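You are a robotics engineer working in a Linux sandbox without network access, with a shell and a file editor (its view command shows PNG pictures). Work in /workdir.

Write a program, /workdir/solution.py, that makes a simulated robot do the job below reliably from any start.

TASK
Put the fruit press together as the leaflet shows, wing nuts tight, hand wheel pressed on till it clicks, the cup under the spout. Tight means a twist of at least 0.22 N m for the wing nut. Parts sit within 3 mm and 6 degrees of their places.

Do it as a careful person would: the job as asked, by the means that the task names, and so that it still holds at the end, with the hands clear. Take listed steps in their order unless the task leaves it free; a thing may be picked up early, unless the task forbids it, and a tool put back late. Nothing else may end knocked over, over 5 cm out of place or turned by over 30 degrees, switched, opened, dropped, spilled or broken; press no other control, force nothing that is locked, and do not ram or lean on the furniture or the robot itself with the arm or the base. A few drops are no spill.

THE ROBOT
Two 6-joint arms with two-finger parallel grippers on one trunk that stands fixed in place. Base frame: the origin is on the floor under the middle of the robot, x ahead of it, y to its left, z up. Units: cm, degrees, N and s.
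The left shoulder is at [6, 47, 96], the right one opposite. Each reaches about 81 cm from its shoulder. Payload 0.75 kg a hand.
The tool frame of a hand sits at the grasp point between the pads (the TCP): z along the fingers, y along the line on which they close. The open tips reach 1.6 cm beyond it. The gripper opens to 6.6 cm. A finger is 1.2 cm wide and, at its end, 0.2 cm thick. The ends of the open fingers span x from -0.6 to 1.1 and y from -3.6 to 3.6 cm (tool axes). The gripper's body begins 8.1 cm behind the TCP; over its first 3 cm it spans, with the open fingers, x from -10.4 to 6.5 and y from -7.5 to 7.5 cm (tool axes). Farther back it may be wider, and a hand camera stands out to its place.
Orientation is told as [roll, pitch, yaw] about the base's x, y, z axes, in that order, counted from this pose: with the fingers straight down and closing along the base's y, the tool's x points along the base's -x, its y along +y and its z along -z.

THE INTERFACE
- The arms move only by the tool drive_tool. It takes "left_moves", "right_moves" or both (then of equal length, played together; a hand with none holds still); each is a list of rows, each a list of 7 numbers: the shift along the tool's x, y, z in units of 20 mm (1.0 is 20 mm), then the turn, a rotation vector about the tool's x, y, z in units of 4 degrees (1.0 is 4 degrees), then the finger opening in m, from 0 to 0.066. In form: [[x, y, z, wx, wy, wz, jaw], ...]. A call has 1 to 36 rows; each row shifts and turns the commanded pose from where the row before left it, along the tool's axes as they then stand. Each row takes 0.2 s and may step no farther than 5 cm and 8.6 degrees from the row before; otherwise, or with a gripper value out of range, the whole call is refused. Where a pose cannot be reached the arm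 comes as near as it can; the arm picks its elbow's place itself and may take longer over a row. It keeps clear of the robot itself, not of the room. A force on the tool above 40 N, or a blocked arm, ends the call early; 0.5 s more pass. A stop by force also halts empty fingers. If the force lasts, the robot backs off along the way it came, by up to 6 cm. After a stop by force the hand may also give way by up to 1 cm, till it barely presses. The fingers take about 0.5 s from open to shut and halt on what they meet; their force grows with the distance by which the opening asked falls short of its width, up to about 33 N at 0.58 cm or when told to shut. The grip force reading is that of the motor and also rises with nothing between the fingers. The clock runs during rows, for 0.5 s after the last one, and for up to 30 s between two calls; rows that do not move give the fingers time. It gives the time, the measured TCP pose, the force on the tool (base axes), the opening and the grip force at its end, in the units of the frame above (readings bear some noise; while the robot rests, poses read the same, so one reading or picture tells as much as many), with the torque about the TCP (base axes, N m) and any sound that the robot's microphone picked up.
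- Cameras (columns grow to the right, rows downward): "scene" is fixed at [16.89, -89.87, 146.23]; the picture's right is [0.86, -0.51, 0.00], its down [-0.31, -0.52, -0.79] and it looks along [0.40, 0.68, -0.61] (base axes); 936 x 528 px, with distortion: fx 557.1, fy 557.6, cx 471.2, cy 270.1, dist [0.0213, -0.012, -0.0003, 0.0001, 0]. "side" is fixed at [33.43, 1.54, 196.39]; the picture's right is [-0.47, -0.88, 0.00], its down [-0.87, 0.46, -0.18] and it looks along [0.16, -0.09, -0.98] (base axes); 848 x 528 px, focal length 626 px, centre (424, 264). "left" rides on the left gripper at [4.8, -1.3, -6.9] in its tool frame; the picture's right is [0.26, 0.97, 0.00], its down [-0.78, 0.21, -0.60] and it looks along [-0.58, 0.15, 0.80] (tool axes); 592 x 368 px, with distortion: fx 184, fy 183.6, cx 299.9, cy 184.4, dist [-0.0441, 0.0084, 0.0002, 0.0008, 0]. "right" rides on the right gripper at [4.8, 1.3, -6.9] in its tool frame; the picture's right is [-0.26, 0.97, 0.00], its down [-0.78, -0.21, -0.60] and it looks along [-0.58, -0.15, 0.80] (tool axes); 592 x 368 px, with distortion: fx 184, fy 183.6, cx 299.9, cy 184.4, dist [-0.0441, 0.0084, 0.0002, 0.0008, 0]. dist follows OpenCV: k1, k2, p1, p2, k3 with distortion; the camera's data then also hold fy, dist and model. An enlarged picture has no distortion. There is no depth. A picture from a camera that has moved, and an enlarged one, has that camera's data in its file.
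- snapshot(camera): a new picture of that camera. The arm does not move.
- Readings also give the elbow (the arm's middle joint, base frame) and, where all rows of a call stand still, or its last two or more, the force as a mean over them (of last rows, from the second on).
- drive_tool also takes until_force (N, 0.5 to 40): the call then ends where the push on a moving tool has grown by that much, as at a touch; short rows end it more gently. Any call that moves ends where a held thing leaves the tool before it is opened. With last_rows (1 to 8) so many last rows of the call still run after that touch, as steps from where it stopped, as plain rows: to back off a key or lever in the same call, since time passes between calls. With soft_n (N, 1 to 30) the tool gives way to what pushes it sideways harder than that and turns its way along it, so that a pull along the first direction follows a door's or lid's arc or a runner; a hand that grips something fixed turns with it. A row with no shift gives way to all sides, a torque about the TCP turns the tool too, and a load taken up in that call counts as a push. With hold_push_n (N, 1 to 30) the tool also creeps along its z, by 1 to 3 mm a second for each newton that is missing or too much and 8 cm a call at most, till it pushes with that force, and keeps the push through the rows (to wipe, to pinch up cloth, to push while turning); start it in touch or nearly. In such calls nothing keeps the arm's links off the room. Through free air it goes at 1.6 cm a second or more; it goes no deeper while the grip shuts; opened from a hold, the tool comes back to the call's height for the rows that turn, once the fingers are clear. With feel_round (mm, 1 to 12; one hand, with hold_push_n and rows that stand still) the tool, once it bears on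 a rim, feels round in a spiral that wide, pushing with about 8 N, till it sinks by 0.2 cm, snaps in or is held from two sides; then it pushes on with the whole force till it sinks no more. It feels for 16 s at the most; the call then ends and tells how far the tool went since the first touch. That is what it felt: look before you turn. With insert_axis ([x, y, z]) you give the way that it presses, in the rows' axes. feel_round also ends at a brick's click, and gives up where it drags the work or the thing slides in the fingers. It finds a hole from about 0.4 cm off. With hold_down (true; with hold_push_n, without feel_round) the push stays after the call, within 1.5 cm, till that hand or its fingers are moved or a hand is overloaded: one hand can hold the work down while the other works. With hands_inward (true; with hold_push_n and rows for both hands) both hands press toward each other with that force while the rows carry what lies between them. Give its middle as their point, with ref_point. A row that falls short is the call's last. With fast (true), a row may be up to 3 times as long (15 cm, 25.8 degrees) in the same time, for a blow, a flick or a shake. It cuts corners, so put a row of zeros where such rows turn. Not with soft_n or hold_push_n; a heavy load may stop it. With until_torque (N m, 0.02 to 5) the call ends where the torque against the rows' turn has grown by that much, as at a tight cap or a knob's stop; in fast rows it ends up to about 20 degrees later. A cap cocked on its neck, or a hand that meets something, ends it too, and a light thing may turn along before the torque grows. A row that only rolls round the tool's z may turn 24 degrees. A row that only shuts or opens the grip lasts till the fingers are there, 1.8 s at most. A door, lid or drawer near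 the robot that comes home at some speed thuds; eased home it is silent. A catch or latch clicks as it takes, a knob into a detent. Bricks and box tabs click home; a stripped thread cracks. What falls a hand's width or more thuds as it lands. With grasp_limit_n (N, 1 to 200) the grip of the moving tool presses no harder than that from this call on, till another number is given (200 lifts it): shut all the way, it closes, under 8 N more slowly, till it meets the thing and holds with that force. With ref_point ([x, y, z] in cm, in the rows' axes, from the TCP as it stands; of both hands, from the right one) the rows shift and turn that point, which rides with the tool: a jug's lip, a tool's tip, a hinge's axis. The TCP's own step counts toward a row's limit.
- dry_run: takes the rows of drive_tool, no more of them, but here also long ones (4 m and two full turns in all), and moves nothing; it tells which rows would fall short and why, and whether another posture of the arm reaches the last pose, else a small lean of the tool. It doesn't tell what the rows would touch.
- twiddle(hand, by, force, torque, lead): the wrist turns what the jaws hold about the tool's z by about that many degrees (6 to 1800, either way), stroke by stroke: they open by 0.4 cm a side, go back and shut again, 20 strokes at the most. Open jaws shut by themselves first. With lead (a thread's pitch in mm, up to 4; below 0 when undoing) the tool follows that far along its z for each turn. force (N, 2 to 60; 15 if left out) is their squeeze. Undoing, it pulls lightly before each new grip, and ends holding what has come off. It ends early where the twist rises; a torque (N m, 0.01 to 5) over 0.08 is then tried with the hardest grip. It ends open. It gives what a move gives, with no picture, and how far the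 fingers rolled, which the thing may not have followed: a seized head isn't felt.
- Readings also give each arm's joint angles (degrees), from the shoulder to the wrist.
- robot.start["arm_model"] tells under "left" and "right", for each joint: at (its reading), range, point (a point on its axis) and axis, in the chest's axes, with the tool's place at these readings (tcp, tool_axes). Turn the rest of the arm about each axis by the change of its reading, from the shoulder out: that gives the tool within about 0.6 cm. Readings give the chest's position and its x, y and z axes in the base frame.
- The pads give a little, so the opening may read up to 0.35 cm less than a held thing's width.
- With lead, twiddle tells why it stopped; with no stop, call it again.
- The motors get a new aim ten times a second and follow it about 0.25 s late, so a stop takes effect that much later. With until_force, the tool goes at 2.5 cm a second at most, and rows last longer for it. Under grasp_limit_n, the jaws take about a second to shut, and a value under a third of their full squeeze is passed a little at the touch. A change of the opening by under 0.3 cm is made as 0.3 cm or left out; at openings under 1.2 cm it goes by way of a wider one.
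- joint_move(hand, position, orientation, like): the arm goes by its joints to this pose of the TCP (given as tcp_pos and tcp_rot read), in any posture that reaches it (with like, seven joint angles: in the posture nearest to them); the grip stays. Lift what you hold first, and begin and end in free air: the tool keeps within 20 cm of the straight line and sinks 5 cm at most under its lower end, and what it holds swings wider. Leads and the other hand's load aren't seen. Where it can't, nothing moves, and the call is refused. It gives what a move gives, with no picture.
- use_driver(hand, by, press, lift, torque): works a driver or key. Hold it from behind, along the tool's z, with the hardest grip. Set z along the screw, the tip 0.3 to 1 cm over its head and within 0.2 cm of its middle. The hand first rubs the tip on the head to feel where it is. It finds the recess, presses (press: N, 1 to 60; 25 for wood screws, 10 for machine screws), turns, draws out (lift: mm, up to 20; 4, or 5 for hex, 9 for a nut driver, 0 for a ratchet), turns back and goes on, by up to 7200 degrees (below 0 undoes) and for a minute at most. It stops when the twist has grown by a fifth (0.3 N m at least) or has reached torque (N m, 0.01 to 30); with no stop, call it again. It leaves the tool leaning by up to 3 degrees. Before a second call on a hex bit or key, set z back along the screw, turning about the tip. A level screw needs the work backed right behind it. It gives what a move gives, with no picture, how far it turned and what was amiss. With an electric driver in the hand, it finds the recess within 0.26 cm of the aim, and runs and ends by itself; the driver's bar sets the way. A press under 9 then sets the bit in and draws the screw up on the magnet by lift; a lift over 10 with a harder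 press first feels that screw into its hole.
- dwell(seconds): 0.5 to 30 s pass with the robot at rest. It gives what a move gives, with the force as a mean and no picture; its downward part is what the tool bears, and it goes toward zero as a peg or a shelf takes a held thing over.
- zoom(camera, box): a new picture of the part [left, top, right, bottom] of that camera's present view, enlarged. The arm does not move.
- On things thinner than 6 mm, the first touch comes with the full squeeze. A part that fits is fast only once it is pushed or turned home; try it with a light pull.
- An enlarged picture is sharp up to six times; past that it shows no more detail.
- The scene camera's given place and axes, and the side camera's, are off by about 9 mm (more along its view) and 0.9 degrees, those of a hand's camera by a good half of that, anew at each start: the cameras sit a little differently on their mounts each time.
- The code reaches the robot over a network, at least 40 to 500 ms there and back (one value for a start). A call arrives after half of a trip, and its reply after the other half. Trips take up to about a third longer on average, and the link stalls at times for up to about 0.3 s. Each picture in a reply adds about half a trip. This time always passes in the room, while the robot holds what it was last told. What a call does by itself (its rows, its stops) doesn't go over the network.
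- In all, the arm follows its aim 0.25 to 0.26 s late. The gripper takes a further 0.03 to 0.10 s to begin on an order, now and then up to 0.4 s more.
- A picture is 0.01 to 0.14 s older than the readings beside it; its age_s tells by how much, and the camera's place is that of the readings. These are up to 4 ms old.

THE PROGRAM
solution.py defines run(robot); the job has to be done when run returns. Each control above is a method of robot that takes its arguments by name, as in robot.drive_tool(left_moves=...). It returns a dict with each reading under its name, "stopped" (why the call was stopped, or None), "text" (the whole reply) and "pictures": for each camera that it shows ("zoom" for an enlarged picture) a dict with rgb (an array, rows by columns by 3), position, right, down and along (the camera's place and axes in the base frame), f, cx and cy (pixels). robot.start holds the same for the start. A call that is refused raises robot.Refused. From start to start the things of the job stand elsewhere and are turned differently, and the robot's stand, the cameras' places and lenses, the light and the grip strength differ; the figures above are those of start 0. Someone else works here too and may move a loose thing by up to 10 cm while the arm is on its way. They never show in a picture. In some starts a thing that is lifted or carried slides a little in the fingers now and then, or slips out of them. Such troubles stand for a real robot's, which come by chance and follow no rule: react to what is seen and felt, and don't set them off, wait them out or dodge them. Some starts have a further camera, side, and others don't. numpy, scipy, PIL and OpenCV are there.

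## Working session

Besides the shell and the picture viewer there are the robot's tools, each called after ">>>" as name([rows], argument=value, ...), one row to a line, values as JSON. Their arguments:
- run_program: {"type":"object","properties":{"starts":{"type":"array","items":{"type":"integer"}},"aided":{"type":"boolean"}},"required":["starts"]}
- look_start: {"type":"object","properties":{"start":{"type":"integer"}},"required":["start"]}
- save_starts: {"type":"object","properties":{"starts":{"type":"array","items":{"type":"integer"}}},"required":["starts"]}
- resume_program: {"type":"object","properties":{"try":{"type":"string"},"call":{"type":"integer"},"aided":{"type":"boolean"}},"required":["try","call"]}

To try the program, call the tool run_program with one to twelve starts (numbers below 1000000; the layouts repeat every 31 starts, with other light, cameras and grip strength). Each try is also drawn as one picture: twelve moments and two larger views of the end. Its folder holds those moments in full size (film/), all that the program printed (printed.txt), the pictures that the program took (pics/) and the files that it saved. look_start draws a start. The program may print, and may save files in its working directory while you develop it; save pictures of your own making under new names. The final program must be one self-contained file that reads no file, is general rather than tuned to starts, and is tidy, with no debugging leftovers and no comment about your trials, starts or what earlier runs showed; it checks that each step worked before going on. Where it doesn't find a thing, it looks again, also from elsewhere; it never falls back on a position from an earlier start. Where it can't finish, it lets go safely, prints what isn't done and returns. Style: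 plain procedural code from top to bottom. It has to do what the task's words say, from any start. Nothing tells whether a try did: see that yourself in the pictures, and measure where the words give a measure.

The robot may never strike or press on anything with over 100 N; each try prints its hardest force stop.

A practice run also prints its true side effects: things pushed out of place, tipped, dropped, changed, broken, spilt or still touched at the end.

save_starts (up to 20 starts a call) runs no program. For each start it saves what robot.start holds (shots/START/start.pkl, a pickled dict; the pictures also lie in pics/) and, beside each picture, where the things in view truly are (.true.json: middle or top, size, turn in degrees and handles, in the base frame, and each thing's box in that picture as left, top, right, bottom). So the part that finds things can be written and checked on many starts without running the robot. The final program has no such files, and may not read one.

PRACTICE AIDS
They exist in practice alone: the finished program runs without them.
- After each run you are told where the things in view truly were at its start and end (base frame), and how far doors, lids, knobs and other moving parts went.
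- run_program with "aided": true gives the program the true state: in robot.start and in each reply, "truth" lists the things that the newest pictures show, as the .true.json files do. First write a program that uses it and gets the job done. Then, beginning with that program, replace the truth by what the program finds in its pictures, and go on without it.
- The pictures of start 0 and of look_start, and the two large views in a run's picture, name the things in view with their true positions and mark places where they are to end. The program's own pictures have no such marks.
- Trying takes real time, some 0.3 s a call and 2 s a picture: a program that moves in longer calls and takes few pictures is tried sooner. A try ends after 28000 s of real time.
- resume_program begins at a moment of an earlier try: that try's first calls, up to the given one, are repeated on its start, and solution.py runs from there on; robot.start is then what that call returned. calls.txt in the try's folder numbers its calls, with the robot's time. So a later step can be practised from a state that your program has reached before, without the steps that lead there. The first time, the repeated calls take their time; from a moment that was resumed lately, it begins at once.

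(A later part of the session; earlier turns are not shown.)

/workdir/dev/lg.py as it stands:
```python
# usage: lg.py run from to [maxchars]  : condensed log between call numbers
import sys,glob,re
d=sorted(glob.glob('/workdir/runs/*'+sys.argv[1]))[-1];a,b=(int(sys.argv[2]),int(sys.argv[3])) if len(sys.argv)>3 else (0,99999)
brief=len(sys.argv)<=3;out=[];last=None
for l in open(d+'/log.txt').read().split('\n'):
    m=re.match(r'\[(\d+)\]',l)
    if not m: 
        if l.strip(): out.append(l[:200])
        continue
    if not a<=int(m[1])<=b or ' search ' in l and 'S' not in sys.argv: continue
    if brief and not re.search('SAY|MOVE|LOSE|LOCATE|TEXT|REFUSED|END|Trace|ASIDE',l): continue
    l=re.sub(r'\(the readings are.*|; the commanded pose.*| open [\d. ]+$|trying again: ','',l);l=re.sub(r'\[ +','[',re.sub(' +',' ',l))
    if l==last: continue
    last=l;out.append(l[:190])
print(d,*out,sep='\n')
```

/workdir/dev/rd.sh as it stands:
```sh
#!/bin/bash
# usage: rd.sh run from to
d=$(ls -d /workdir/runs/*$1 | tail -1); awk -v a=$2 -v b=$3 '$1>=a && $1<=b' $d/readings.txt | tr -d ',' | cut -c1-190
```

View /workdir/pics/tmp.jpg

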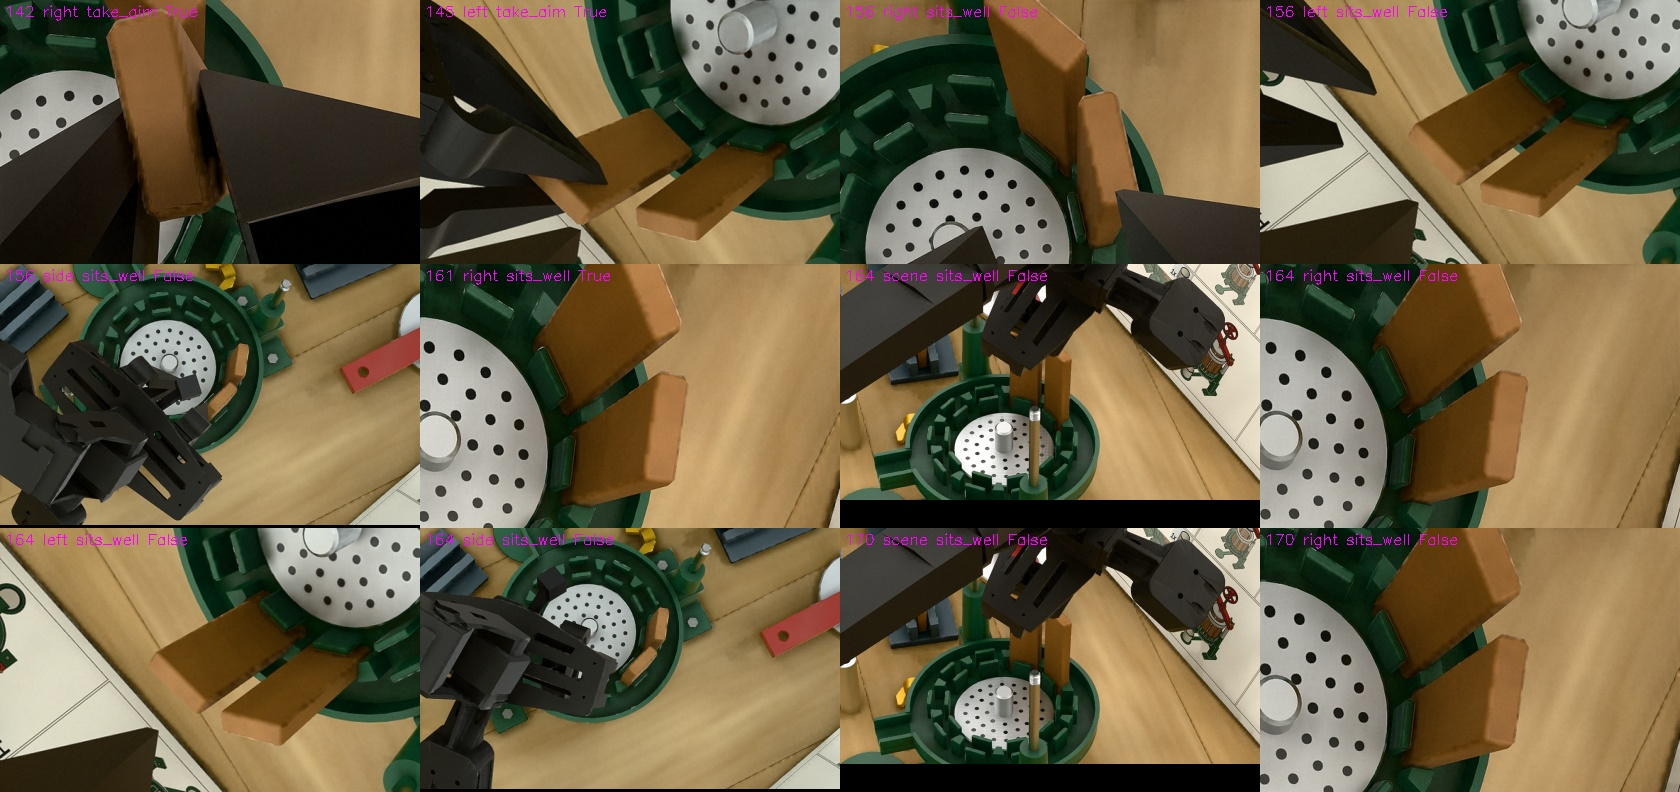

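```bash
cd /workdir/dev; cat src/j_look.py; cat src/f_vision.py
```

```text
# ---------------------------------------------------------------- looking

OUTLOOKS = np.array([[10.0, -19, 102, 0, 107, -48], [17, -1, 87, 0, 107, -58], [56, 10, 58, 0, 91, 21], [50, -12, 89, 0, 79, 11]])
LOOSE_PARTS = [YOKE, WHEEL, HOOP, STRAINER, CUP, NUT, NUT, SLEEVE, SLEEVE]


def take_view(camera, points=None):
    """A new picture, enlarged round the points if there are any."""
    if points is None:
        picture = world.robot.snapshot(camera=camera.name)['pictures'][camera.name]
    else:
        size = camera.lens.size
        uv = np.clip(project(camera.lens, apply(inverse(place(camera)), points)), 0, size)
        extent = size * np.clip(np.max(np.ptp(uv, axis=0) / size), 1 / 6, 1)
        corner = np.clip((uv.min(0) + uv.max(0) - extent) / 2, 0, size - extent)
        picture = world.robot.zoom(camera=camera.name, box=np.r_[corner, corner + extent].round().tolist())['pictures']['zoom']
    world.P[camera.slot, camera.slot] += np.diag(np.repeat([0.004, 0.015] if camera.hand else [0.01, 0.003], 3) ** 2)
    return make_view(camera, picture)


def fit(thing, view, least=0.45):
    """Measure the thing and believe the result if its edges agree; None if the view does not show it."""
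    found = measure(thing, view)
    if found and found.count > 30:
        if found.quality > least and found.surprise < 7:
            believe(found)
            return True
        return False


def ball(centre, radius):
    return centre + radius * np.vstack([np.eye(3), -np.eye(3)])


def outline(kind, T, margin=1.15):
    return apply(T, kind.middle + (kind.skin[::7] - kind.middle) * margin)


def shows(camera, thing, stance=None):
    """How many of the thing's marks the camera sees, counted up to a hundred."""
    return len(visible_marks(thing, camera, camera.lens, stance or present_stance(), 100)[0])


def agreement(thing, T, views, sigma=STANDING):
    """How well the thing's edges agree with the views if it lies at about T."""
    before = thing.T, world.x.copy(), world.P.copy()
    reseat(thing, T, sigma)
    fits = [found for found in (measure(thing, view) for view in views) if found and found.count > 30]
    thing.T, world.x, world.P = before
    return np.average([found.quality for found in fits], weights=[found.scale for found in fits]) if fits else 0


def turn_nut(nut, views):
    """A lying nut rolls onto one wing or the other and a standing one spins: see which of its poses fits best."""
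    T, sigma = place(nut), [0.25, 0.25, 0.02, 0.1, 0.1, 6]
    if abs(wrap(lean(T), 180)) < 20:
        poses, sigma = [T @ at(yaw=a) for a in range(0, 180, 20)], [0.1, 0.1, 0.15, 1, 1, 8]
    else:
        ground = at(*T[:2, 3], TABLE, heading(T[:3, 2]) + 90) @ at(y=-0.9)
        poses = [max(ground @ rest @ np.array(NUT.alike), key=lambda other: np.sum(other * T)) for rest in NUT.rests[:4]]
    best = max(poses, key=lambda other: agreement(nut, other, views, sigma))
    if norm(gap(T, best)[3:]) > 10:
        reseat(nut, best, sigma)


def look(thing, landmarks, points, cameras, play):
    """Measure the thing and the landmarks round the points, allowing it that play if it does not fit at once.
    Tells whether it is there, or None if no camera sees its place."""
    views = [take_view(camera, points) for camera in cameras if shows(camera, thing) > 35]
    for view in views:
        for landmark in landmarks:
            fit(landmark, view)
    if thing.kind is NUT and not thing.hand:
        turn_nut(thing, views)
    verdicts = [fit(thing, view) for view in views]
    if verdicts.count(False) > verdicts.count(True):
        doubt(thing, play)
        verdicts = [fit(thing, view, 0.52) for view in views]
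    return verdicts.count(True) >= verdicts.count(False) if any(verdict is not None for verdict in verdicts) else None


def fixed_cameras():
    return [camera for camera in world.cameras if not camera.hand]


def sees(camera, points, stance=None, but=None):
    """The share of the points that lie in the camera's open view."""
    stance = stance or present_stance()
    C = place(camera, stance)
    return np.mean(in_picture(camera.lens, apply(inverse(C), points)) & ~hidden_by(screens(camera, stance, but), C[:3, 3], points))


def watch(arm, points, but=None, across=np.zeros(3)):
    """Take the hand to where its camera has the points in open view, if possible looking across that direction."""
    centre, size = points.mean(0), norm(points - points.mean(0)).max()
    azimuth, dip, roll, far = [g.ravel() for g in np.meshgrid(range(0, 360, 20), (10, 25, 40, 55, 70, 85), range(0, 360, 45), (15, 23, 34))]
    sight = turns(2, azimuth) @ turns(1, 90 + dip)
    R = sight @ turns(2, roll) @ turns(1, 18)
    Q = joints_for(arm, pose(R, centre - sight[:, :, 2] * (far + size)[:, None] - R @ arm.camera.T[:3, 3]))
    costs = strain(arm, Q) + norm(Q - arm.q) / 150 + far / 12 + 4 * (sight[:, :, 2] @ across) ** 2 + (not across.any()) * (85 - dip) / 40
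    mate = other_arm(arm)
    others, mates, best = hindrances(arm), scenery(arm_shapes(mate, true_joints(mate), mate.opening)), (np.inf, None)
    for k in np.argsort(costs)[:300]:
        if costs[k] < best[0] and all(clearance(moving_shapes(arm, Q[k]), near, room + 1) > room for near, room in ((mates, 6.5), (others, 3.5))):
            seen = sees(arm.camera, points, {**present_stance(), arm.name: (Q[k] - world.x[arm.error], arm.opening)}, but)
            if seen > 0.4 and costs[k] + 8 * (1 - seen) < best[0]:
                best = costs[k] + 8 * (1 - seen), Q[k]
    if best[1] is not None:
        travel(arm, best[1])
        rest(arm)
    return best[1] is not None


def free_arms(point):
    return sorted([arm for arm in world.arms if not arm.held], key=lambda arm: norm(point - arm.shoulder))


def find(thing, views, area=WORK_AREA, ways=(0,)):
    """Search the views for the thing and look closer at what may be it. If it is there, it joins the world's things."""
    kind, wary, others = thing.kind, len(ways) > 1, scenery(shapes_of(world.things))
    for T, score in search(kind, views, area, ways):
        if score < 0.35:
            break
        frame, spots = ball(apply(T, kind.middle), kind.radius + 2.5), apply(T, kind.spots)
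        if not any(sees(camera, spots) > 0.7 for camera in world.cameras if camera.hand or not wary):
            any(watch(arm, spots) for arm in free_arms(T[:3, 3]))
        close = [take_view(camera, frame) for camera in world.cameras if sees(camera, spots) > 0.7] or views
        guesses = [search(kind, close, T[:2, 3] + [[-3, -3], [3, 3]], [way])[0] for way in ways]
        T, score = max(guesses, key=lambda guess: wary and guess[1] + 3 * agreement(thing, guess[0], close))
        before = world.x, world.P.copy()
        reseat(thing, T, STANDING)
        world.things.append(thing)
        verdicts = [fit(thing, view, (0.6 if view.camera.hand else 0.5) if wary else 0.42) for view in close]
        if score > 0.55 and verdicts.count(True) >= max(verdicts.count(False), 1) and clearance(shapes_of([thing]), others, 0, -0.33) > -0.33:
            return True
        world.things.pop()
        world.x, world.P = before
    return False


def overview(move):
    """Pictures of the whole table from the fixed cameras and from several postures of each free arm."""
    views = [take_view(camera) for camera in fixed_cameras()]
    for arm in free_arms(np.zeros(3)):
        for q in OUTLOOKS * arm.mirror:
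            move(arm, q)
            views.append(take_view(arm.camera))
            fit(arm.fingers, views[-1])
        move(arm, PARK)
    return views


def locate(thing):
    """Find a lost thing: near where it was, then from other sides, then anywhere."""
    centre, ways = thing.T[:3, 3], range(len(thing.kind.rests))
    ground = at(*centre[:2], TABLE + 1)
    area, frame = centre[:2] + [[-14, -14], [14, 14]], apply(ground, ring(13 + thing.kind.radius / 2, 0))
    patch, views = apply(ground, ring(4, 0) + ring(10, 0)), []
    for arm in [None] + free_arms(centre) if centre.any() else []:
        if arm is None or watch(arm, patch):
            views += [take_view(camera, frame) for camera in world.cameras if sees(camera, patch) > 0.2]
            if find(thing, views, area, ways):
                return True
    for arm in free_arms(centre):
        park(arm)
    return find(thing, overview(travel), WORK_AREA, ways)


def add_thing(kind, T, sigma):
    world.things.append(new_thing(kind, T, sigma))
    return world.things[-1]


def find_base(views):
    guesses = sorted([search(BASE, [view])[0] + (view,) for view in views], key=lambda guess: -guess[1])
    world.base = add_thing(BASE, guesses[0][0], [6, 6, 0.02, 0.1, 0.1, 8])
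    if sum(bool(fit(world.base, view, 0.4)) for _, _, view in guesses) < 2:
        raise Setback('the press was not found')


def survey():
    """Look over the table from all sides and find the press and its parts."""
    for arm in world.arms:
        swing_to(arm, (arm.q + PARK) / 2)
        swing_to(arm, PARK)
    views = overview(swing_to)
    find_base(views)
    press = place(world.base)[:2, 3]
    T, score = search(LEAFLET, views, press + [[12, -25], [32, 25]])[0]
    add_thing(LEAFLET, T if score > 0.6 else at(press[0] + 18, press[1], TABLE), STANDING)
    for kind in [FULL_RACK] * 2 + LOOSE_PARTS:
        thing = new_thing(kind, np.eye(4), STANDING)
        if find(thing, views):
            for view in views if kind is not NUT else []:
                fit(thing, view, 0.5)
            if kind is FULL_RACK:
                thing.kind = RACK
                for slot in RACK_SLOTS:
                    add_thing(STAVE, place(thing) @ slot, [0.3, 0.3, 0.03, 1, 1, 2])
        else:
            reseat(thing, np.eye(4), STANDING)
            world.lost.append(thing)


# ---------------------------------------------------------------- fitting models to pictures

def present_stance():
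    return {arm.name: (arm.q, arm.opening) for arm in world.arms}


def make_view(camera, picture):
    """The picture as brightness and two colour contrasts, with the robot's stance when it was taken."""
    mix = np.array([[1 / 3, 1 / 3, 1 / 3], [1.5, -1.5, 0], [0, 1, -1]], np.float32)
    image = cv2.GaussianBlur(cv2.transform(np.log(picture['rgb'].astype(np.float32) + 16), mix), (0, 0), 0.8)
    return Record(camera=camera, lens=lens_of(picture), image=image, stance=present_stance(), maps={})


def project(lens, points):
    """Pixels of points in the camera's frame."""
    xy = points[..., :2] / np.maximum(points[..., 2:], 0.3)
    if lens.dist is not None:
        k1, k2, p1, p2, _ = lens.dist
        x, y = xy[..., 0], xy[..., 1]
        r2 = np.minimum(x * x + y * y, 9)
        g = 1 + k1 * r2 + k2 * r2 * r2
        xy = np.stack([x * g + 2 * p1 * x * y + p2 * (r2 + 2 * x * x), y * g + p1 * (r2 + 2 * y * y) + 2 * p2 * x * y], -1)
    return xy * lens.f + lens.centre


def in_picture(lens, points):
    uv = project(lens, points)
    return np.all((uv > 3) & (uv < lens.size - 4), -1) & (points[..., 2] > 1)


def sample(image, uv):
    uv = uv.astype(np.float32)
    return cv2.remap(image, uv[..., 0], uv[..., 1], cv2.INTER_LINEAR)


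def screens(camera, stance, but=None):
    """All that may stand in the camera's line of sight."""
    shapes = shapes_of([thing for thing in world.things if thing is not but], stance)
    for arm in world.arms:
        own = arm_shapes(arm, true_joints(arm, stance), stance[arm.name][1])
        shapes += own[but is arm.fingers:1 if camera.hand is arm else None]
    return shapes


def visible_marks(thing, camera, lens, stance, most=350):
    """Points and directions, in the room, of the thing's marks that the camera sees."""
    kind = thing.kind or fingers(round(stance[thing.hand.name][1], 2))
    T, C = place(thing, stance), place(camera, stance)
    eye = apply(inverse(T), C[:3, 3])
    points = seen_from(kind.marks, eye)
    k = np.nonzero(in_picture(lens, apply(inverse(C) @ T, points)))[0][:3 * most]
    k = k[~blocks(kind, eye, points[k])]
    k = k[~hidden_by(screens(camera, stance, thing), C[:3, 3], apply(T, points[k]))][:most]
    return apply(T, points[k]), kind.marks[k, 3:6] @ T[:3, :3].T


def grain(view, level):
    """Edge strength times twice the edge's direction, smoothed to that level of a pyramid."""
    if ('grain', level) not in view.maps:
        if level:
            field = cv2.pyrDown(grain(view, level - 1)) * 1.6
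        else:
            gx, gy = cv2.Sobel(view.image, cv2.CV_32F, 1, 0) / 4, cv2.Sobel(view.image, cv2.CV_32F, 0, 1) / 4
            xx, xy, yy = (gx * gx).sum(2), (gx * gy).sum(2), (gy * gy).sum(2)
            field = np.dstack([yy - xx, -2 * xy]) / (xx + yy + 0.02)[..., None]
        view.maps['grain', level] = field
    return view.maps['grain', level]


def grain_match(view, level, uv, along):
    field = sample(grain(view, level), uv / 2 ** level)
    x, y = along[..., 0], along[..., 1]
    return field[..., 0] * (x * x - y * y) + field[..., 1] * 2 * x * y


def lock_on(view, uv, along, G, S, spread):
    """The likeliest nudge within the covariance S that lays the marks on edges; G takes nudges to pixels."""
    values, vectors = np.linalg.eigh(S)
    root = vectors * np.sqrt(np.maximum(values, 0))
    pixels = (G[:120] @ root).reshape(-1, 6)
    kept, width = np.zeros((1, 6)), 1.3
    while width * spread > 0.8:
        tries = kept[world.random.integers(len(kept), size=1200)] + width * world.random.normal(size=(1200, 6))
        tries[:len(kept)] = kept
        level = int(np.clip(np.log2(width * spread / 2.5), 0, 4))
        moved = uv[:120] + (tries @ pixels.T).reshape(len(tries), -1, 2)
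        score = grain_match(view, level, moved, along[:120]).mean(1) - 0.004 * np.sum(tries ** 2, 1)
        kept, width = tries[np.argsort(-score)[:20]], width * 0.5
    return root @ kept[0]


def nearest_edges(view, uv, along, reach):
    """How far across each mark the best edge within reach lies, and how clear that edge is."""
    step = max(1.0, reach / 8)
    s = np.arange(-np.ceil(reach / step) - 2, np.ceil(reach / step) + 3) * step
    across = uv[:, None] + s[:, None] * np.c_[-along[:, 1], along[:, 0]][:, None]
    profile = sum(sample(view.image, across + k * along[:, None]) for k in (-1.5, 0, 1.5)) / 3
    slope = norm(profile[:, 2:] - profile[:, :-2])
    inner = slope[:, 1:-1]
    peaks = (inner >= slope[:, :-2]) & (inner > slope[:, 2:]) & (inner > 0.05)
    merit = np.where(peaks, np.sqrt(inner) * np.exp(-(s[2:-2] / reach) ** 2), 0)
    i, j = np.arange(len(uv)), merit.argmax(1)
    a, b, c = slope[i, j], slope[i, j + 1], slope[i, j + 2]
    return s[j + 2] + step * 0.5 * (a - c) / np.minimum(a - 2 * b + c, -1e-6), peaks[i, j] * np.minimum(b / 0.2, 1)


def measure(thing, view):
    """Fit the thing's model to the view. The result is the nudge of the thing against the camera."""
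    points, directions = visible_marks(thing, view.camera, view.lens, view.stance)
    if len(points) < 15:
        return None
    centre, into = points.mean(0), inverse(place(view.camera, view.stance))
    J = sway(thing, centre, view.stance) - sway(view.camera, centre, view.stance)
    S = J @ world.P @ J.T + 1e-8 * np.eye(6)
    scale = view.lens.f[0] / np.median(apply(into, points)[:, 2])
    noise = np.hypot(0.45, 0.015 * scale)

    def linearise(nudge):
        R = rot(nudge[3:])
        levers = (points - centre) @ R.T
        local = apply(into, centre + nudge[:3] + levers)
        uv = project(view.lens, local)
        G = np.stack([project(view.lens, local + 0.01 * axis) - uv for axis in into[:3, :3].T], -1) / 0.01
        along = unit(np.einsum('nij,nj->ni', G, directions @ R.T))
        return uv, along, np.concatenate([G, np.radians(np.cross(levers[:, None], G))], -1)

    uv, along, G = linearise(np.zeros(6))
    spread = np.sqrt(np.einsum('nij,jk,nik->', G, S, G) / len(G) / 2)
    nudge = lock_on(view, uv, along, G, S, spread)
    for reach in np.array([8, 6, 5, 4, 4]) * noise:
        uv, along, G = linearise(nudge)
        offset, clear = nearest_edges(view, uv, along, reach)
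        A = G[:, 1] * along[:, :1] - G[:, 0] * along[:, 1:]
        weight = clear / (1 + (3 * offset / reach) ** 2) ** 2
        weight *= min(0.3, 25 / max(weight.sum(), 1)) / noise ** 2
        H = A.T @ (A * weight[:, None])
        gain = np.linalg.inv(np.eye(6) + H @ S)
        pull = gain @ (A.T @ (weight * (offset + A @ nudge)))
        nudge = S @ pull
    agrees = (clear > 0) & (np.abs(offset) < 2 * noise)
    return Record(J=J, pull=pull, firmness=gain @ H, nudge=nudge, surprise=np.sqrt(nudge @ pull), count=len(points), scale=min(scale, 60),
                  quality=np.mean(agrees * np.clip(2 * grain_match(view, 0, uv[None], along)[0] + 0.5, 0, 1)))


def believe(fit):
    PJ = world.P @ fit.J.T
    world.x = world.x + PJ @ fit.pull
    world.P = world.P - PJ @ fit.firmness @ PJ.T
    world.P = (world.P + world.P.T) / 2
```

```bash
cd /workdir/dev; for s in 137 141 150; do python lg.py 052_start$s | cut -c1-150; done
```

```text
/workdir/runs/052_start137
[54] MOVE cup left 36 cost 18.9 [64.91 8.06] relay [38.68 -14. ] idx 25
[90] MOVE nut right 80w cost 10.2 [50.3 -13.16] relay [34. 4.69] idx 0
[121] MOVE sleeve right 45 cost 11.9 [66.07 -6.32] relay [40.52 12. ] idx 2
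[152] MOVE strainer left 42 cost 1.4 [42.02 50.28] direct idx 29
[188] MOVE stave left 58w cost 2.8 [49.59 38.72] direct idx 1
[229] MOVE stave right 50w cost 2.1 [46.57 -44.17] direct idx 1
[265] MOVE stave right 74w cost 11.1 [48.11 -33.88] direct idx 13
[328] MOVE stave right 33 cost 10.5 [48.88 -28.74] direct idx 12
[382] LOSE stave [57.29 -4.24 81.05]
[382] SAY the stave is not where it was put
[424] LOCATE stave True [44.08 41.18 74.5 ]
[424] MOVE stave right 33 cost 10.4 [49.64 -23.59] direct idx 12
[509] LOSE stave [56.17 -3.83 80.53]
[509] SAY the stave is not where it was put
[559] LOCATE stave False [61.41 22.25 75.4 ]
[559] MOVE stave left 33w cost 10.8 [49.99 17.92] direct idx 13
[641] MOVE stave left 33 cost 3.0 [49.89 23.12] direct idx 1
[690] MOVE stave right 42^ cost 2.1 [47.34 -39.02] direct idx 0
[739] MOVE stave left 74w cost 7.5 [49.69 33.52] direct idx 4
[820] MOVE stave left 42 cost 2.4 [49.79 28.32] direct idx 0
[856] MOVE stave left 90w cost 14.3 [44.23 41.28] relay [34.44 10. ] idx 1
[863] SAY the stave has shifted
[865] MOVE stave left 90w cost 16.1 [47.05 38.41] direct idx 100
[877] SAY the fingers did not get round the stave
[879] MOVE stave left 74w cost 15.6 [47.01 38.43] relay [36.44 -6. ] idx 1
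[892] SAY the fingers did not get round the stave
[894] MOVE stave left 58w cost 15.2 [47.02 38.53] relay [34.44 16. ] idx 1
[908] SAY the fingers did not get round the stave
[910] MOVE stave left 82w cost 15.0 [46.93 37.75] direct idx 5
[926] SAY the fingers did not get round the stave
[931] MOVE stave left 50w cost 12.2 [47.22 37.02] relay [34.44 16. ] idx 1
[940] TEXT drive_tool stopped in row 9 (left hand): the force on the tool passed its limit at 40 N 
[940] SAY the arm met something on its way
[942] MOVE stave left 50w cost 12.2 [47.22 37.02] relay [34.44 16. ] idx 1
[953] TEXT drive_tool stopped in row 6 (left hand): the force on the tool passed its limit at 40 N 
[953] SAY the arm met something on its way
[953] SAY giving up: the stave could not be put in its place; not done: the staves, the hoop, the left sleeve, the right sleeve, the yoke, the left wi
[956] END real 4314 cpu 1225
/workdir/runs/052_start141
[50] MOVE strainer left 42 cost 1.5 [46.88 45.01] direct idx 29
[85] MOVE stave left 82w cost 14.9 [58.14 49.33] direct idx 1
[122] MOVE stave left 33 cost 10.5 [59.93 39.08] direct idx 13
[186] SAY the stave sits askew
[188] MOVE stave left 82 cost 20.2 [63.55 10.27] direct idx 13
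[206] LOSE stave [64.1 11.84 80.86]
[206] SAY the fingers missed the stave
[236] LOCATE stave True [77.56 13.26 75.4 ]
[236] MOVE stave left 33 cost 10.3 [60.82 33.96] direct idx 13
[317] MOVE stave left 50w cost 3.8 [61.71 28.84] direct idx 1
[320] TEXT drive_tool None left hand out of reach, approached as far as the arm can: row 14 (row 14: the arm can't take that pose from this posture; s
[320] SAY the arm met something on its way
[322] MOVE stave left 50w cost 3.8 [61.7 28.84] direct idx 1
[395] MOVE stave left 58w cost 11.5 [59.03 44.21] direct idx 13
[399] TEXT drive_tool None left hand out of reach, approached as far as the arm can: row 17 (row 17: the arm can't take that pose from this posture; s
[399] SAY the arm met something on its way
[401] MOVE stave left 58w cost 11.5 [58.57 44.12] direct idx 13
[458] MOVE stave right 0 cost 7.3 [56.21 -23.42] relay [50.62 -10. ] idx 0
[491] MOVE stave left 50 cost 2.6 [50.18 -10.25] direct idx 1
[509] LOSE stave [49.16 -10.26 73.76]
[509] SAY the fingers missed the stave
[517] LOCATE stave True [47.37 -17.45 74.5 ]
[517] MOVE stave right 0 cost 6.4 [56.34 -28.62] relay [48.63 -10. ] idx 0
[552] MOVE stave left 42 cost 1.8 [48.73 -10.06] direct idx 1
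[588] MOVE stave right 66^ cost 4.1 [56.6 -39.01] direct idx 0
[632] MOVE stave right 82 cost 5.0 [56.47 -33.82] direct idx 1
[672] MOVE stave right 90w cost 7.5 [56.08 -18.22] direct idx 5
[710] MOVE stave right 42w^ cost 18.0 [47.35 -17.45] relay [44.62 -44. ] idx 0
[741] MOVE stave right 50 cost 4.9 [44.77 -43.86] direct idx 5
[743] TEXT drive_tool None right hand out of reach, approached as far as the arm can: row 25 (row 25: the arm can't take that pose from this posture; 
[743] SAY the arm met something on its way
[745] MOVE stave right 50 cost 4.9 [44.77 -43.86] direct idx 5
[796] SAY no arm can bring the stave to its place
[798] SAY no arm can bring the stave to its place
[800] SAY no arm can bring the stave to its place
[802] SAY no arm can bring the stave to its place
[804] SAY no arm can bring the stave to its place
[806] SAY no arm can bring the stave to its place
[808] SAY no arm can bring the stave to its place
[808] SAY giving up: the stave could not be put in its place; not done: the staves, the hoop, the left sleeve, the right sleeve, the yoke, the left wi
[810] END real 3736 cpu 785
/workdir/runs/052_start150
[53] MOVE strainer right 42 cost 1.3 [41.54 13.88] direct idx 1
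[89] MOVE stave right 82w cost 14.9 [53.57 -44.33] direct idx 1
[159] MOVE stave right 58w cost 2.7 [54.18 -39.17] direct idx 1
[195] MOVE stave right 74w cost 11.1 [54.8 -34. ] direct idx 13
[249] LOSE stave [65.45 -2.67 80.61]
[249] SAY the stave is not where it was put
[258] LOCATE stave True [79.13 -0.17 75.4 ]
[258] MOVE stave right 74w cost 11.2 [55.41 -28.84] direct idx 13
[325] MOVE stave right 33 cost 10.5 [56.03 -23.68] direct idx 12
[369] LOSE stave [63.8 -9.12 80.8 ]
[369] SAY the stave is not where it was put
[376] LOCATE stave True [64.12 -3.09 75.4 ]
[376] MOVE stave left 0 cost 14.5 [53.02 16.51] relay [46.91 6. ] idx 0
[405] MOVE stave right 33 cost 9.9 [47.07 6.03] direct idx 12
[475] LOSE stave [63.88 -8.37 80.63]
[475] SAY the stave is not where it was put
[484] LOCATE stave True [56.98 -14.21 74. ]
[484] MOVE stave right 42 cost 13.0 [56.98 -14.21] direct idx 12
[495] SAY the stave has shifted
[497] MOVE stave left 0 cost 14.5 [53.11 21.71] relay [46.91 6. ] idx 1
[527] MOVE stave right 33 cost 9.9 [47.01 6.09] direct idx 12
[630] TEXT drive_tool None heard: thud
[641] LOSE stave [63.76 -8.11 81.14]
[641] SAY the stave is not where it was put
[649] LOCATE stave True [55. -14.9 74.5]
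[649] MOVE stave left 0 cost 14.5 [53.2 26.91] relay [46.9 6. ] idx 0
[678] MOVE stave right 33 cost 9.9 [46.96 6.1 ] direct idx 12
[694] TEXT drive_tool None right hand out of reach, approached as far as the arm can: row 1 (row 1: the arm is stretched; short by 2.1 cm and 4.0 degr
[694] SAY the arm met something on its way
[694] PUT ASIDE
[709] MOVE stave right 33 cost 9.9 [46.89 6. ] direct idx 12
[767] TEXT drive_tool None heard: thud
[777] TEXT drive_tool None right hand out of reach, approached as far as the arm can: row 19 (row 19: the arm can't take that pose from this posture; 
[777] SAY the arm met something on its way
[807] MOVE stave left 66^ cost 3.7 [53.37 37.31] direct idx 1
[865] LOSE stave [59.15 -14.68 74.08]
[876] LOCATE stave True [43. -5.31 74.49]
[876] MOVE stave left 0w cost 6.3 [53.28 32.11] relay [42.88 14. ] idx 1
[908] MOVE stave right 42 cost 1.7 [42.82 14.08] direct idx 0
[943] MOVE stave right 74w cost 14.3 [43.04 -5.35] relay [64.89 -44. ] idx 0
[976] MOVE stave right 42 cost 2.1 [65. -43.83] direct idx 1
[994] LOSE stave [66.07 -44.07 74.07]
[994] SAY the fingers missed the stave
[1001] LOCATE stave True [74.24 -45.38 74.49]
[1001] MOVE stave right 74w^ cost 13.9 [74.24 -45.38] relay [40.88 -16. ] idx 0
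[1032] MOVE stave right 82 cost 2.3 [40.89 -16.08] direct idx 1
[1070] MOVE nut right 90 cost 14.2 [45.79 -19.35] relay [40.3 -7.31] idx 0
[1074] SAY the nut has shifted
[1076] MOVE nut right 140w^ cost 12.1 [45.66 -19.22] relay [40. 7.84] idx 0
[1112] MOVE stave right 90w cost 11.8 [55.87 -14.5 ] direct idx 5
[1153] SAY no arm can bring the stave to its place
[1155] SAY no arm can bring the stave to its place
[1157] SAY no arm can bring the stave to its place
[1159] SAY no arm can bring the stave to its place
[1161] SAY no arm can bring the stave to its place
[1163] SAY no arm can bring the stave to its place
[1165] SAY no arm can bring the stave to its place
[1165] SAY giving up: the stave could not be put in its place; not done: the staves, the hoop, the left sleeve, the right sleeve, the yoke, the left w
[1166] END real 4733 cpu 1030
```

```bash
cd /workdir/dev; for a in "137 300 382" "141 100 206" "150 215 250" "150 345 370"; do set -- $a; python lg.py 052_start$1 $2 $3 | grep -v misfit | cut -c1-140; done; cat src/e_state.py
```

```text
/workdir/runs/052_start137
[304] inspect stave [5.81 1.86 6.71] lean 6.3 err[-0.06 -0.02 1.08] tilt 1/6
[310] inspect stave [5.35 2.14 6.66] lean 5.3 err[0.01 0.85 1.04] tilt 1/5
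[326] inspect stave [5.34 1.66 5.5 ] lean 0.3 err[0.01 -0.04 -0.1 ] tilt 1/0
[326] == CHECKPOINT 6 install real 1639 cpu 233 mem 336
[328] MOVE stave right 33 cost 10.5 [48.88 -28.74] direct idx 12
[340] held 0.9 [-0. 0.02 0.02 0.01 -0.26 0.19]
[346] seat look True right doubt [-0.03 -0.02 -0. ] err[0.19 -0.02 -0.2 ] tilt 12/12
[351] seat look True scene right doubt [-0.02 -0.02 -0. ] err[-0.03 -0.05 -0.12] tilt 13/13
[353] peck True [-0.11 0.1 -0.33]
[357] lower True [-0.63 -0.31 -0.06] [-1.5, -2.5, 11.0]
[370] inspect stave [3.28 -4.51 5.96] lean 3.6 err[-0.29 0.11 0.35] tilt 0/4
[382] LOSE stave [57.29 -4.24 81.05]
[382] SAY the stave is not where it was put
/workdir/runs/052_start141
[101] seat look True left doubt [-0.11 -0.23 -0.02] err[0.02 0.18 -0.11] tilt 1/1
[107] seat look True scene left side doubt [-0.02 -0.02 0.02] err[0.01 -0.02 -0.01] tilt 0/1
[110] peck True [-0.01 -0.08 -1.39]
[112] lower True [-0.04 0.02 -0.07] [-5.4, 6.3, 5.7]
[120] inspect stave [5.34 1.71 5.49] lean 0.1 err[-0.05 0.01 -0.11] tilt 0/0
[120] == CHECKPOINT 4 install real 866 cpu 137 mem 334
[122] MOVE stave left 33 cost 10.5 [59.93 39.08] direct idx 13
[133] held 0.87 [0.02 0. 0.07 0.1 0.24 -0.05]
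[139] seat look True left doubt [-0.04 0.02 0.01] err[0.18 -0.14 -0.25] tilt 11/11
[145] seat look True scene left side doubt [-0.01 -0.01 0.01] err[0.03 -0.05 -0.06] tilt 12/12
[149] peck False [-0. -0.09 -0.84]
[155] seat look True scene left side doubt [-0. -0.01 0.01] err[-0.03 -0.07 -0.02] tilt 12/12
[158] seat look True right doubt [-0.01 -0. -0. ] err[-0.03 -0.01 -0.01] tilt 12/12
[162] peck True [0.06 -0.21 -0.47]
[166] lower True [-0.57 0.24 -0.18] [-3.8, 4.2, 7.8]
[180] inspect stave [3.32 4.56 6.96] lean 13.4 err[-0.81 -0.68 1.24] tilt 0/13
[186] inspect stave [3.48 4.69 6.85] lean 1.7 err[0.06 0.06 1.25] tilt 0/2
[186] SAY the stave sits askew
[188] MOVE stave left 82 cost 20.2 [63.55 10.27] direct idx 13
[206] LOSE stave [64.1 11.84 80.86]
[206] SAY the fingers missed the stave
/workdir/runs/052_start150
[219] seat look True scene right side doubt [0.01 0.02 -0. ] err[0.03 -0.03 -0.16] tilt 12/11
[225] peck True [-0. 0.01 -0.46]
[229] lower True [-0.5 -0.2 -0.1] [-2.2, -1.8, 7.8]
[237] inspect stave [5.67 1.83 6.64] lean 4.7 err[-0.07 -0.02 1.02] tilt 0/5
[249] LOSE stave [65.45 -2.67 80.61]
[249] SAY the stave is not where it was put
/workdir/runs/052_start150
[349] seat look True scene right doubt [-0.01 0.01 0.01] err[0.01 0. 0.02] tilt 12/12
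[351] peck True [-0.09 0.15 -0.27]
[355] lower True [-0.75 -0.24 -0.2 ] [0.2, -0.4, 12.2]
[369] LOSE stave [63.8 -9.12 80.8 ]
[369] SAY the stave is not where it was put


# ---------------------------------------------------------------- what is known of the room
# One Kalman filter holds the errors of the cameras' mounts, of the arms' readings and of every thing's pose.

world = Record()
JOINT_ERROR = [0.7, 0.7, 0.7, 2.0, 2.0, 2.0]
JOINT_SLACK = np.array([0.1, 0.16, 0.16, 0.45, 0.45, 0.45])
STANDING = [1.5, 1.5, 0.02, 0.1, 0.1, 8.0]


def reserve(sigma):
    slot = slice(len(world.x), len(world.x) + len(sigma))
    world.x = np.r_[world.x, np.zeros(len(sigma))]
    world.P = np.pad(world.P, (0, len(sigma)))
    world.P[slot, slot] = np.diag(np.square(sigma))
    return slot


def new_thing(kind, T, sigma, hand=None):
    thing = Record(kind=kind, slot=reserve(np.zeros(6)), seated=False)
    reseat(thing, T, sigma, hand)
    return thing


def reseat(thing, T, sigma, hand=None):
    """Start the thing's estimate afresh; T and sigma are in the room's axes, or in the tool's of a hand."""
    thing.T, thing.hand = T, hand
    world.x[thing.slot] = world.P[thing.slot] = world.P[:, thing.slot] = 0
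    world.P[thing.slot, thing.slot] = np.diag(np.square(sigma))


def tie(thing, carrier, T, sigma):
    """Start the thing's estimate afresh at the pose T on the carrier, off by sigma in the carrier's axes."""
    reseat(thing, place(carrier) @ T, np.zeros(6))
    J, own = sway(carrier, thing.T[:3, 3]), np.kron(np.eye(2), place(carrier)[:3, :3]) * sigma
    shared = J @ world.P
    world.P[thing.slot], world.P[:, thing.slot] = shared, shared.T
    world.P[thing.slot, thing.slot] = shared @ J.T + own @ own.T


def doubt(thing, sigma):
    """Widen the thing's estimate by nudges about its origin or, if it is held, about the TCP."""
    spread = about(np.eye(6), own_pose(thing)[:3, 3] * bool(thing.hand)) * sigma
    world.P[thing.slot, thing.slot] += spread @ spread.T


def lose(thing):
    """The thing is no longer where it was thought to be; it has to be looked for round there."""
    reseat(thing, place(thing), STANDING)
    thing.seated = False
    world.things.remove(thing)
    world.lost.append(thing)
    for arm in world.arms:
        arm.held = None if arm.held is thing else arm.held


def true_joints(arm, stance=None):
    return (stance[arm.name][0] if stance else arm.q) + world.x[arm.error] + world.x[arm.slack]


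def tool_pose(arm, stance=None):
    return shifted(forward(arm, true_joints(arm, stance)), world.x[arm.stand])


def own_pose(thing):
    return nudged(thing.T, world.x[thing.slot])


def place(thing, stance=None):
    return tool_pose(thing.hand, stance) @ own_pose(thing) if thing.hand else own_pose(thing)


def sway(thing, centre, stance=None):
    """How a point fixed to the thing is nudged by each number of the filter."""
    J = np.zeros((6, len(world.x)))
    own, carrier = np.eye(6), np.eye(4)
    if thing.hand:
        arm, carrier = thing.hand, tool_pose(thing.hand, stance)
        J[:, arm.error] = J[:, arm.slack] = about(jacobian(arm, true_joints(arm, stance)), centre - carrier[:3, 3])
        J[:3, arm.stand] = np.eye(3)
        own = np.kron(np.eye(2), carrier[:3, :3])
    J[:, thing.slot] = about(own, centre - apply(carrier, own_pose(thing)[:3, 3]))
    return J


def about(nudges, lever):
    return np.vstack([nudges[:3] + np.radians(np.cross(nudges[3:].T, lever)).T, nudges[3:]])


def loosen(arm, travel):
    """The play in the joints is known less well the farther they have moved."""
    kept = np.exp(-(travel + 0.2 * travel.max()) / 60)
    world.x[arm.slack] *= kept
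    world.P[arm.slack] *= kept[:, None]
    world.P[:, arm.slack] *= kept
    world.P[arm.slack, arm.slack] += np.diag(JOINT_SLACK ** 2 * (1 - kept ** 2))


def arm_shapes(arm, q, opening):
    upper, fore, tool = [shifted(T, world.x[arm.stand]) for T in links(arm, q)]
    return [(fingers(round(opening, 1)), tool), (PALM, tool), (MOUNT, tool), (LENS, tool), (FORE, fore), (UPPER, upper), (HOUSING, fore)]


def shapes_of(things, stance=None):
    return [(thing.kind, place(thing, stance)) for thing in things]


def camera_pose(picture):
    axes = np.array([picture['right'], picture['down'], picture['along']]).T
    return pose(Rotation.from_matrix(axes).as_matrix(), picture['position'])


def set_up(robot):
    start = robot.start
    world.robot, world.x, world.P = robot, np.zeros(0), np.zeros((0, 0))
    world.arms, world.cameras, world.things, world.lost, world.random = [], [], [], [], np.random.default_rng(0)
    for name, side in (('right', 1), ('left', -1)):
        shoulder = np.add(start['chest position'], start['arm_model'][name]['point'][1])
        arm = Record(name=name, mirror=np.array([side, 1, 1, side, 1, side]), shoulder=shoulder, held=None, bias=np.zeros(6), astray=False,
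                     error=reserve(JOINT_ERROR), slack=reserve(JOINT_SLACK), stand=reserve([0.25, 0.25, 0.25]))
        arm.q, arm.opening, arm.jaw = read_joints(arm, start), start[name + '_finger_gap'], 6.6
        arm.fingers = new_thing(None, np.eye(4), [0.03, 0.03, 0.03, 0.1, 0.1, 0.1], arm)
        world.arms.append(arm)
    for name, picture in start['pictures'].items():
        arm = next((arm for arm in world.arms if arm.name == name), None)
        if arm:
            mount = inverse(forward(arm, arm.q)) @ camera_pose(picture)
            camera = arm.camera = new_thing(None, mount, [0.35, 0.35, 0.35, 0.4, 0.4, 0.4], arm)
        else:
            camera = new_thing(None, camera_pose(picture), [0.8, 0.8, 0.8, 0.7, 0.7, 0.7])
        camera.name, camera.lens = name, lens_of(picture)
        world.cameras.append(camera)


def lens_of(picture):
    return Record(f=np.array([picture['f'], picture.get('fy', picture['f'])]), size=np.array(picture['rgb'].shape[1::-1]),
                  centre=np.array([picture['cx'], picture['cy']]) - 0.5, dist=picture.get('dist'))
```

```bash
cd /workdir/dev; python lg.py 052_start131 0 130 | grep -v misfit | cut -c1-150 | tail -30; ./rd.sh 052_start131 92 108; python lg.py 052_start162 | cut -c1-150 | head -12; grep -l -i "slipped\|left the tool" ../runs/0[45]*/log.txt
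```

```text
[51] sleeve [62.26 -41.53 74.02] -50 
[51] lost []
[51] == CHECKPOINT 1 survey real 451 cpu 78 mem 338
[53] MOVE strainer left 50 cost 2.1 [49.78 54.75] direct idx 29
[65] held 1.46 [0.21 0.03 -0.02 -0.15 0.32 -0.31]
[70] seat look True left doubt [-0.02 -0.01 0. ] err[-0.02 -0.08 0.2 ] tilt 0/1
[77] seat look True scene left side doubt [-0.01 0. 0. ] err[-0.02 -0.02 0.18] tilt 1/0
[80] peck True [-0.06 0.06 -1.59]
[82] lower True [-0.22 0.15 -0.27] [-8.0, 8.9, 3.4]
[90] inspect strainer [0.19 0.02 5.56] lean 2.6 err[-0.03 0.06 -0.04] tilt 0/3
[90] == CHECKPOINT 2 install real 539 cpu 82 mem 338
[90] == CHECKPOINT 3 pocket_order real 609 cpu 101 mem 338
[92] MOVE stave left 82w cost 16.4 [60.6 49.16] direct idx 1
[103] held 2.74 [0.05 0.04 0.05 -0.1 0.06 -0.01]
[107] SAY the stave has turned in the fingers
[107] PUT ASIDE
[107] SAY there is no place to put down the stave
[107] PUT ASIDE
[107] SAY there is no place to put down the stave
[107] PUT ASIDE
[107] SAY there is no place to put down the stave
[107] PUT ASIDE
[107] SAY there is no place to put down the stave
[107] PUT ASIDE
[107] SAY there is no place to put down the stave
[107] PUT ASIDE
[107] SAY there is no place to put down the stave
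[107] SAY giving up: the stave could not be put in its place; not done: the staves, the hoop, the left sleeve, the right sleeve, the yoke, the left wi
[107] PUT ASIDE
[108] END real 740 cpu 115
93 188.1 set_jaws<grasp<carry<install<fill_pockets l [61.61 6.15 85.63] [-2.6 -50.0 -9.0] F [-0.4 0.1 0.1] [-0.05 -0.04 -0.06] 4.06 
94 195.2 sweep<travel<near<grasp<carry<install l [55.08 51.6 84.73] [-10.0 -82.0 -15.1] F [-2.8 -1.7 3.2] [0.03 0.11 -0.01] 4.06 
95 196.2 rest<near<grasp<carry<install l [55.11 51.59 84.75] [-9.6 -82.2 -15.6] F [-0.1 -0.8 1.1] [0.01 0.12 0.1] 4.06 
97 198.2 glide<grasp<carry<install<fill_pockets l [56.54 51.13 84.11] [-6.4 -81.1 -20.6] F [-4.1 -0.3 3.0] [0.03 -0.06 -0.09] 4.06 
98 200.6 run_up<settle<grasp<carry<install l [57.18 50.81 83.95] [-6.1 -81.3 -21.3] F [-4.1 -0.8 3.2] [0.01 -0.09 -0.08] 4.06 
99 203.0 run_up<settle<grasp<carry<install l [56.97 50.37 84.02] [-8.8 -81.0 -18.2] F [-4.7 -0.5 2.9] [0.03 -0.08 -0.09] 4.06 
101 204.8 glide<grasp<carry<install<fill_pockets l [58.35 49.77 83.79] [-10.8 -81.0 -16.4] F [-4.5 -0.1 2.6] [0.02 -0.06 0.0] 4.06 
102 207.2 run_up<settle<grasp<carry<install l [59.18 49.31 83.6] [-10.7 -80.6 -16.6] F [-4.4 -0.4 2.9] [0.05 -0.08 -0.08] 4.06 
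103 208.4 set_jaws<grasp<carry<install<fill_pockets l [59.2 49.29 83.67] [-9.6 -80.9 -17.7] F [-0.4 -0.2 0.5] [0.01 0.08 0.04] 2.74 
104 210.7 draw_out<carry<install<fill_pockets<run l [59.15 49.24 86.58] [-9.5 -80.7 -18.1] F [4.2 1.8 -4.6] [-0.03 -0.13 0.04] 2.74 
106 212.4 glide<travel<near<deliver<carry<install l [59.03 49.06 87.34] [-10.2 -80.5 -17.9] F [3.2 1.6 -5.4] [-0.05 -0.03 -0.01] 2.71 
107 219.4 sweep<travel<near<deliver<carry<install l [69.14 7.19 92.16] [1.3 -81.2 -12.1] F [0.9 -1.8 2.3] [-0.02 0.04 -0.08] 0.88 
108 235.6 sweep<travel<park<run<main<guarded l [31.99 47.06 117.75] [0.4 -40.2 -0.4] F [1.2 -0.6 2.8] [0.02 -0.07 -0.03] 0.88 
/workdir/runs/052_start162
[56] MOVE strainer left 50 cost 3.1 [49.82 54.5 ] direct idx 29
[93] MOVE stave left 74w cost 17.1 [60.14 49.04] direct idx 1
[108] SAY the stave has turned in the fingers
[108] PUT ASIDE
[108] SAY there is no place to put down the stave
[108] PUT ASIDE
[108] SAY there is no place to put down the stave
[108] PUT ASIDE
[108] SAY there is no place to put down the stave
[108] PUT ASIDE
[108] SAY there is no place to put down the stave
../runs/047_start24/log.txt
../runs/047_start30/log.txt
../runs/048_start42/log.txt
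../runs/048_start48/log.txt
../runs/049_start63/log.txt
../runs/049_start65/log.txt
../runs/049_start74/log.txt
../runs/050_start36/log.txt
../runs/050_start43/log.txt
../runs/050_start44/log.txt
../runs/050_start45/log.txt
../runs/050_start46/log.txt
../runs/050_start58/log.txt
../runs/051_start66/log.txt
../runs/051_start73/log.txt
../runs/051_start78/log.txt
../runs/051_start83/log.txt
../runs/051_start85/log.txt
../runs/052_start124/log.txt
../runs/052_start138/log.txt
```

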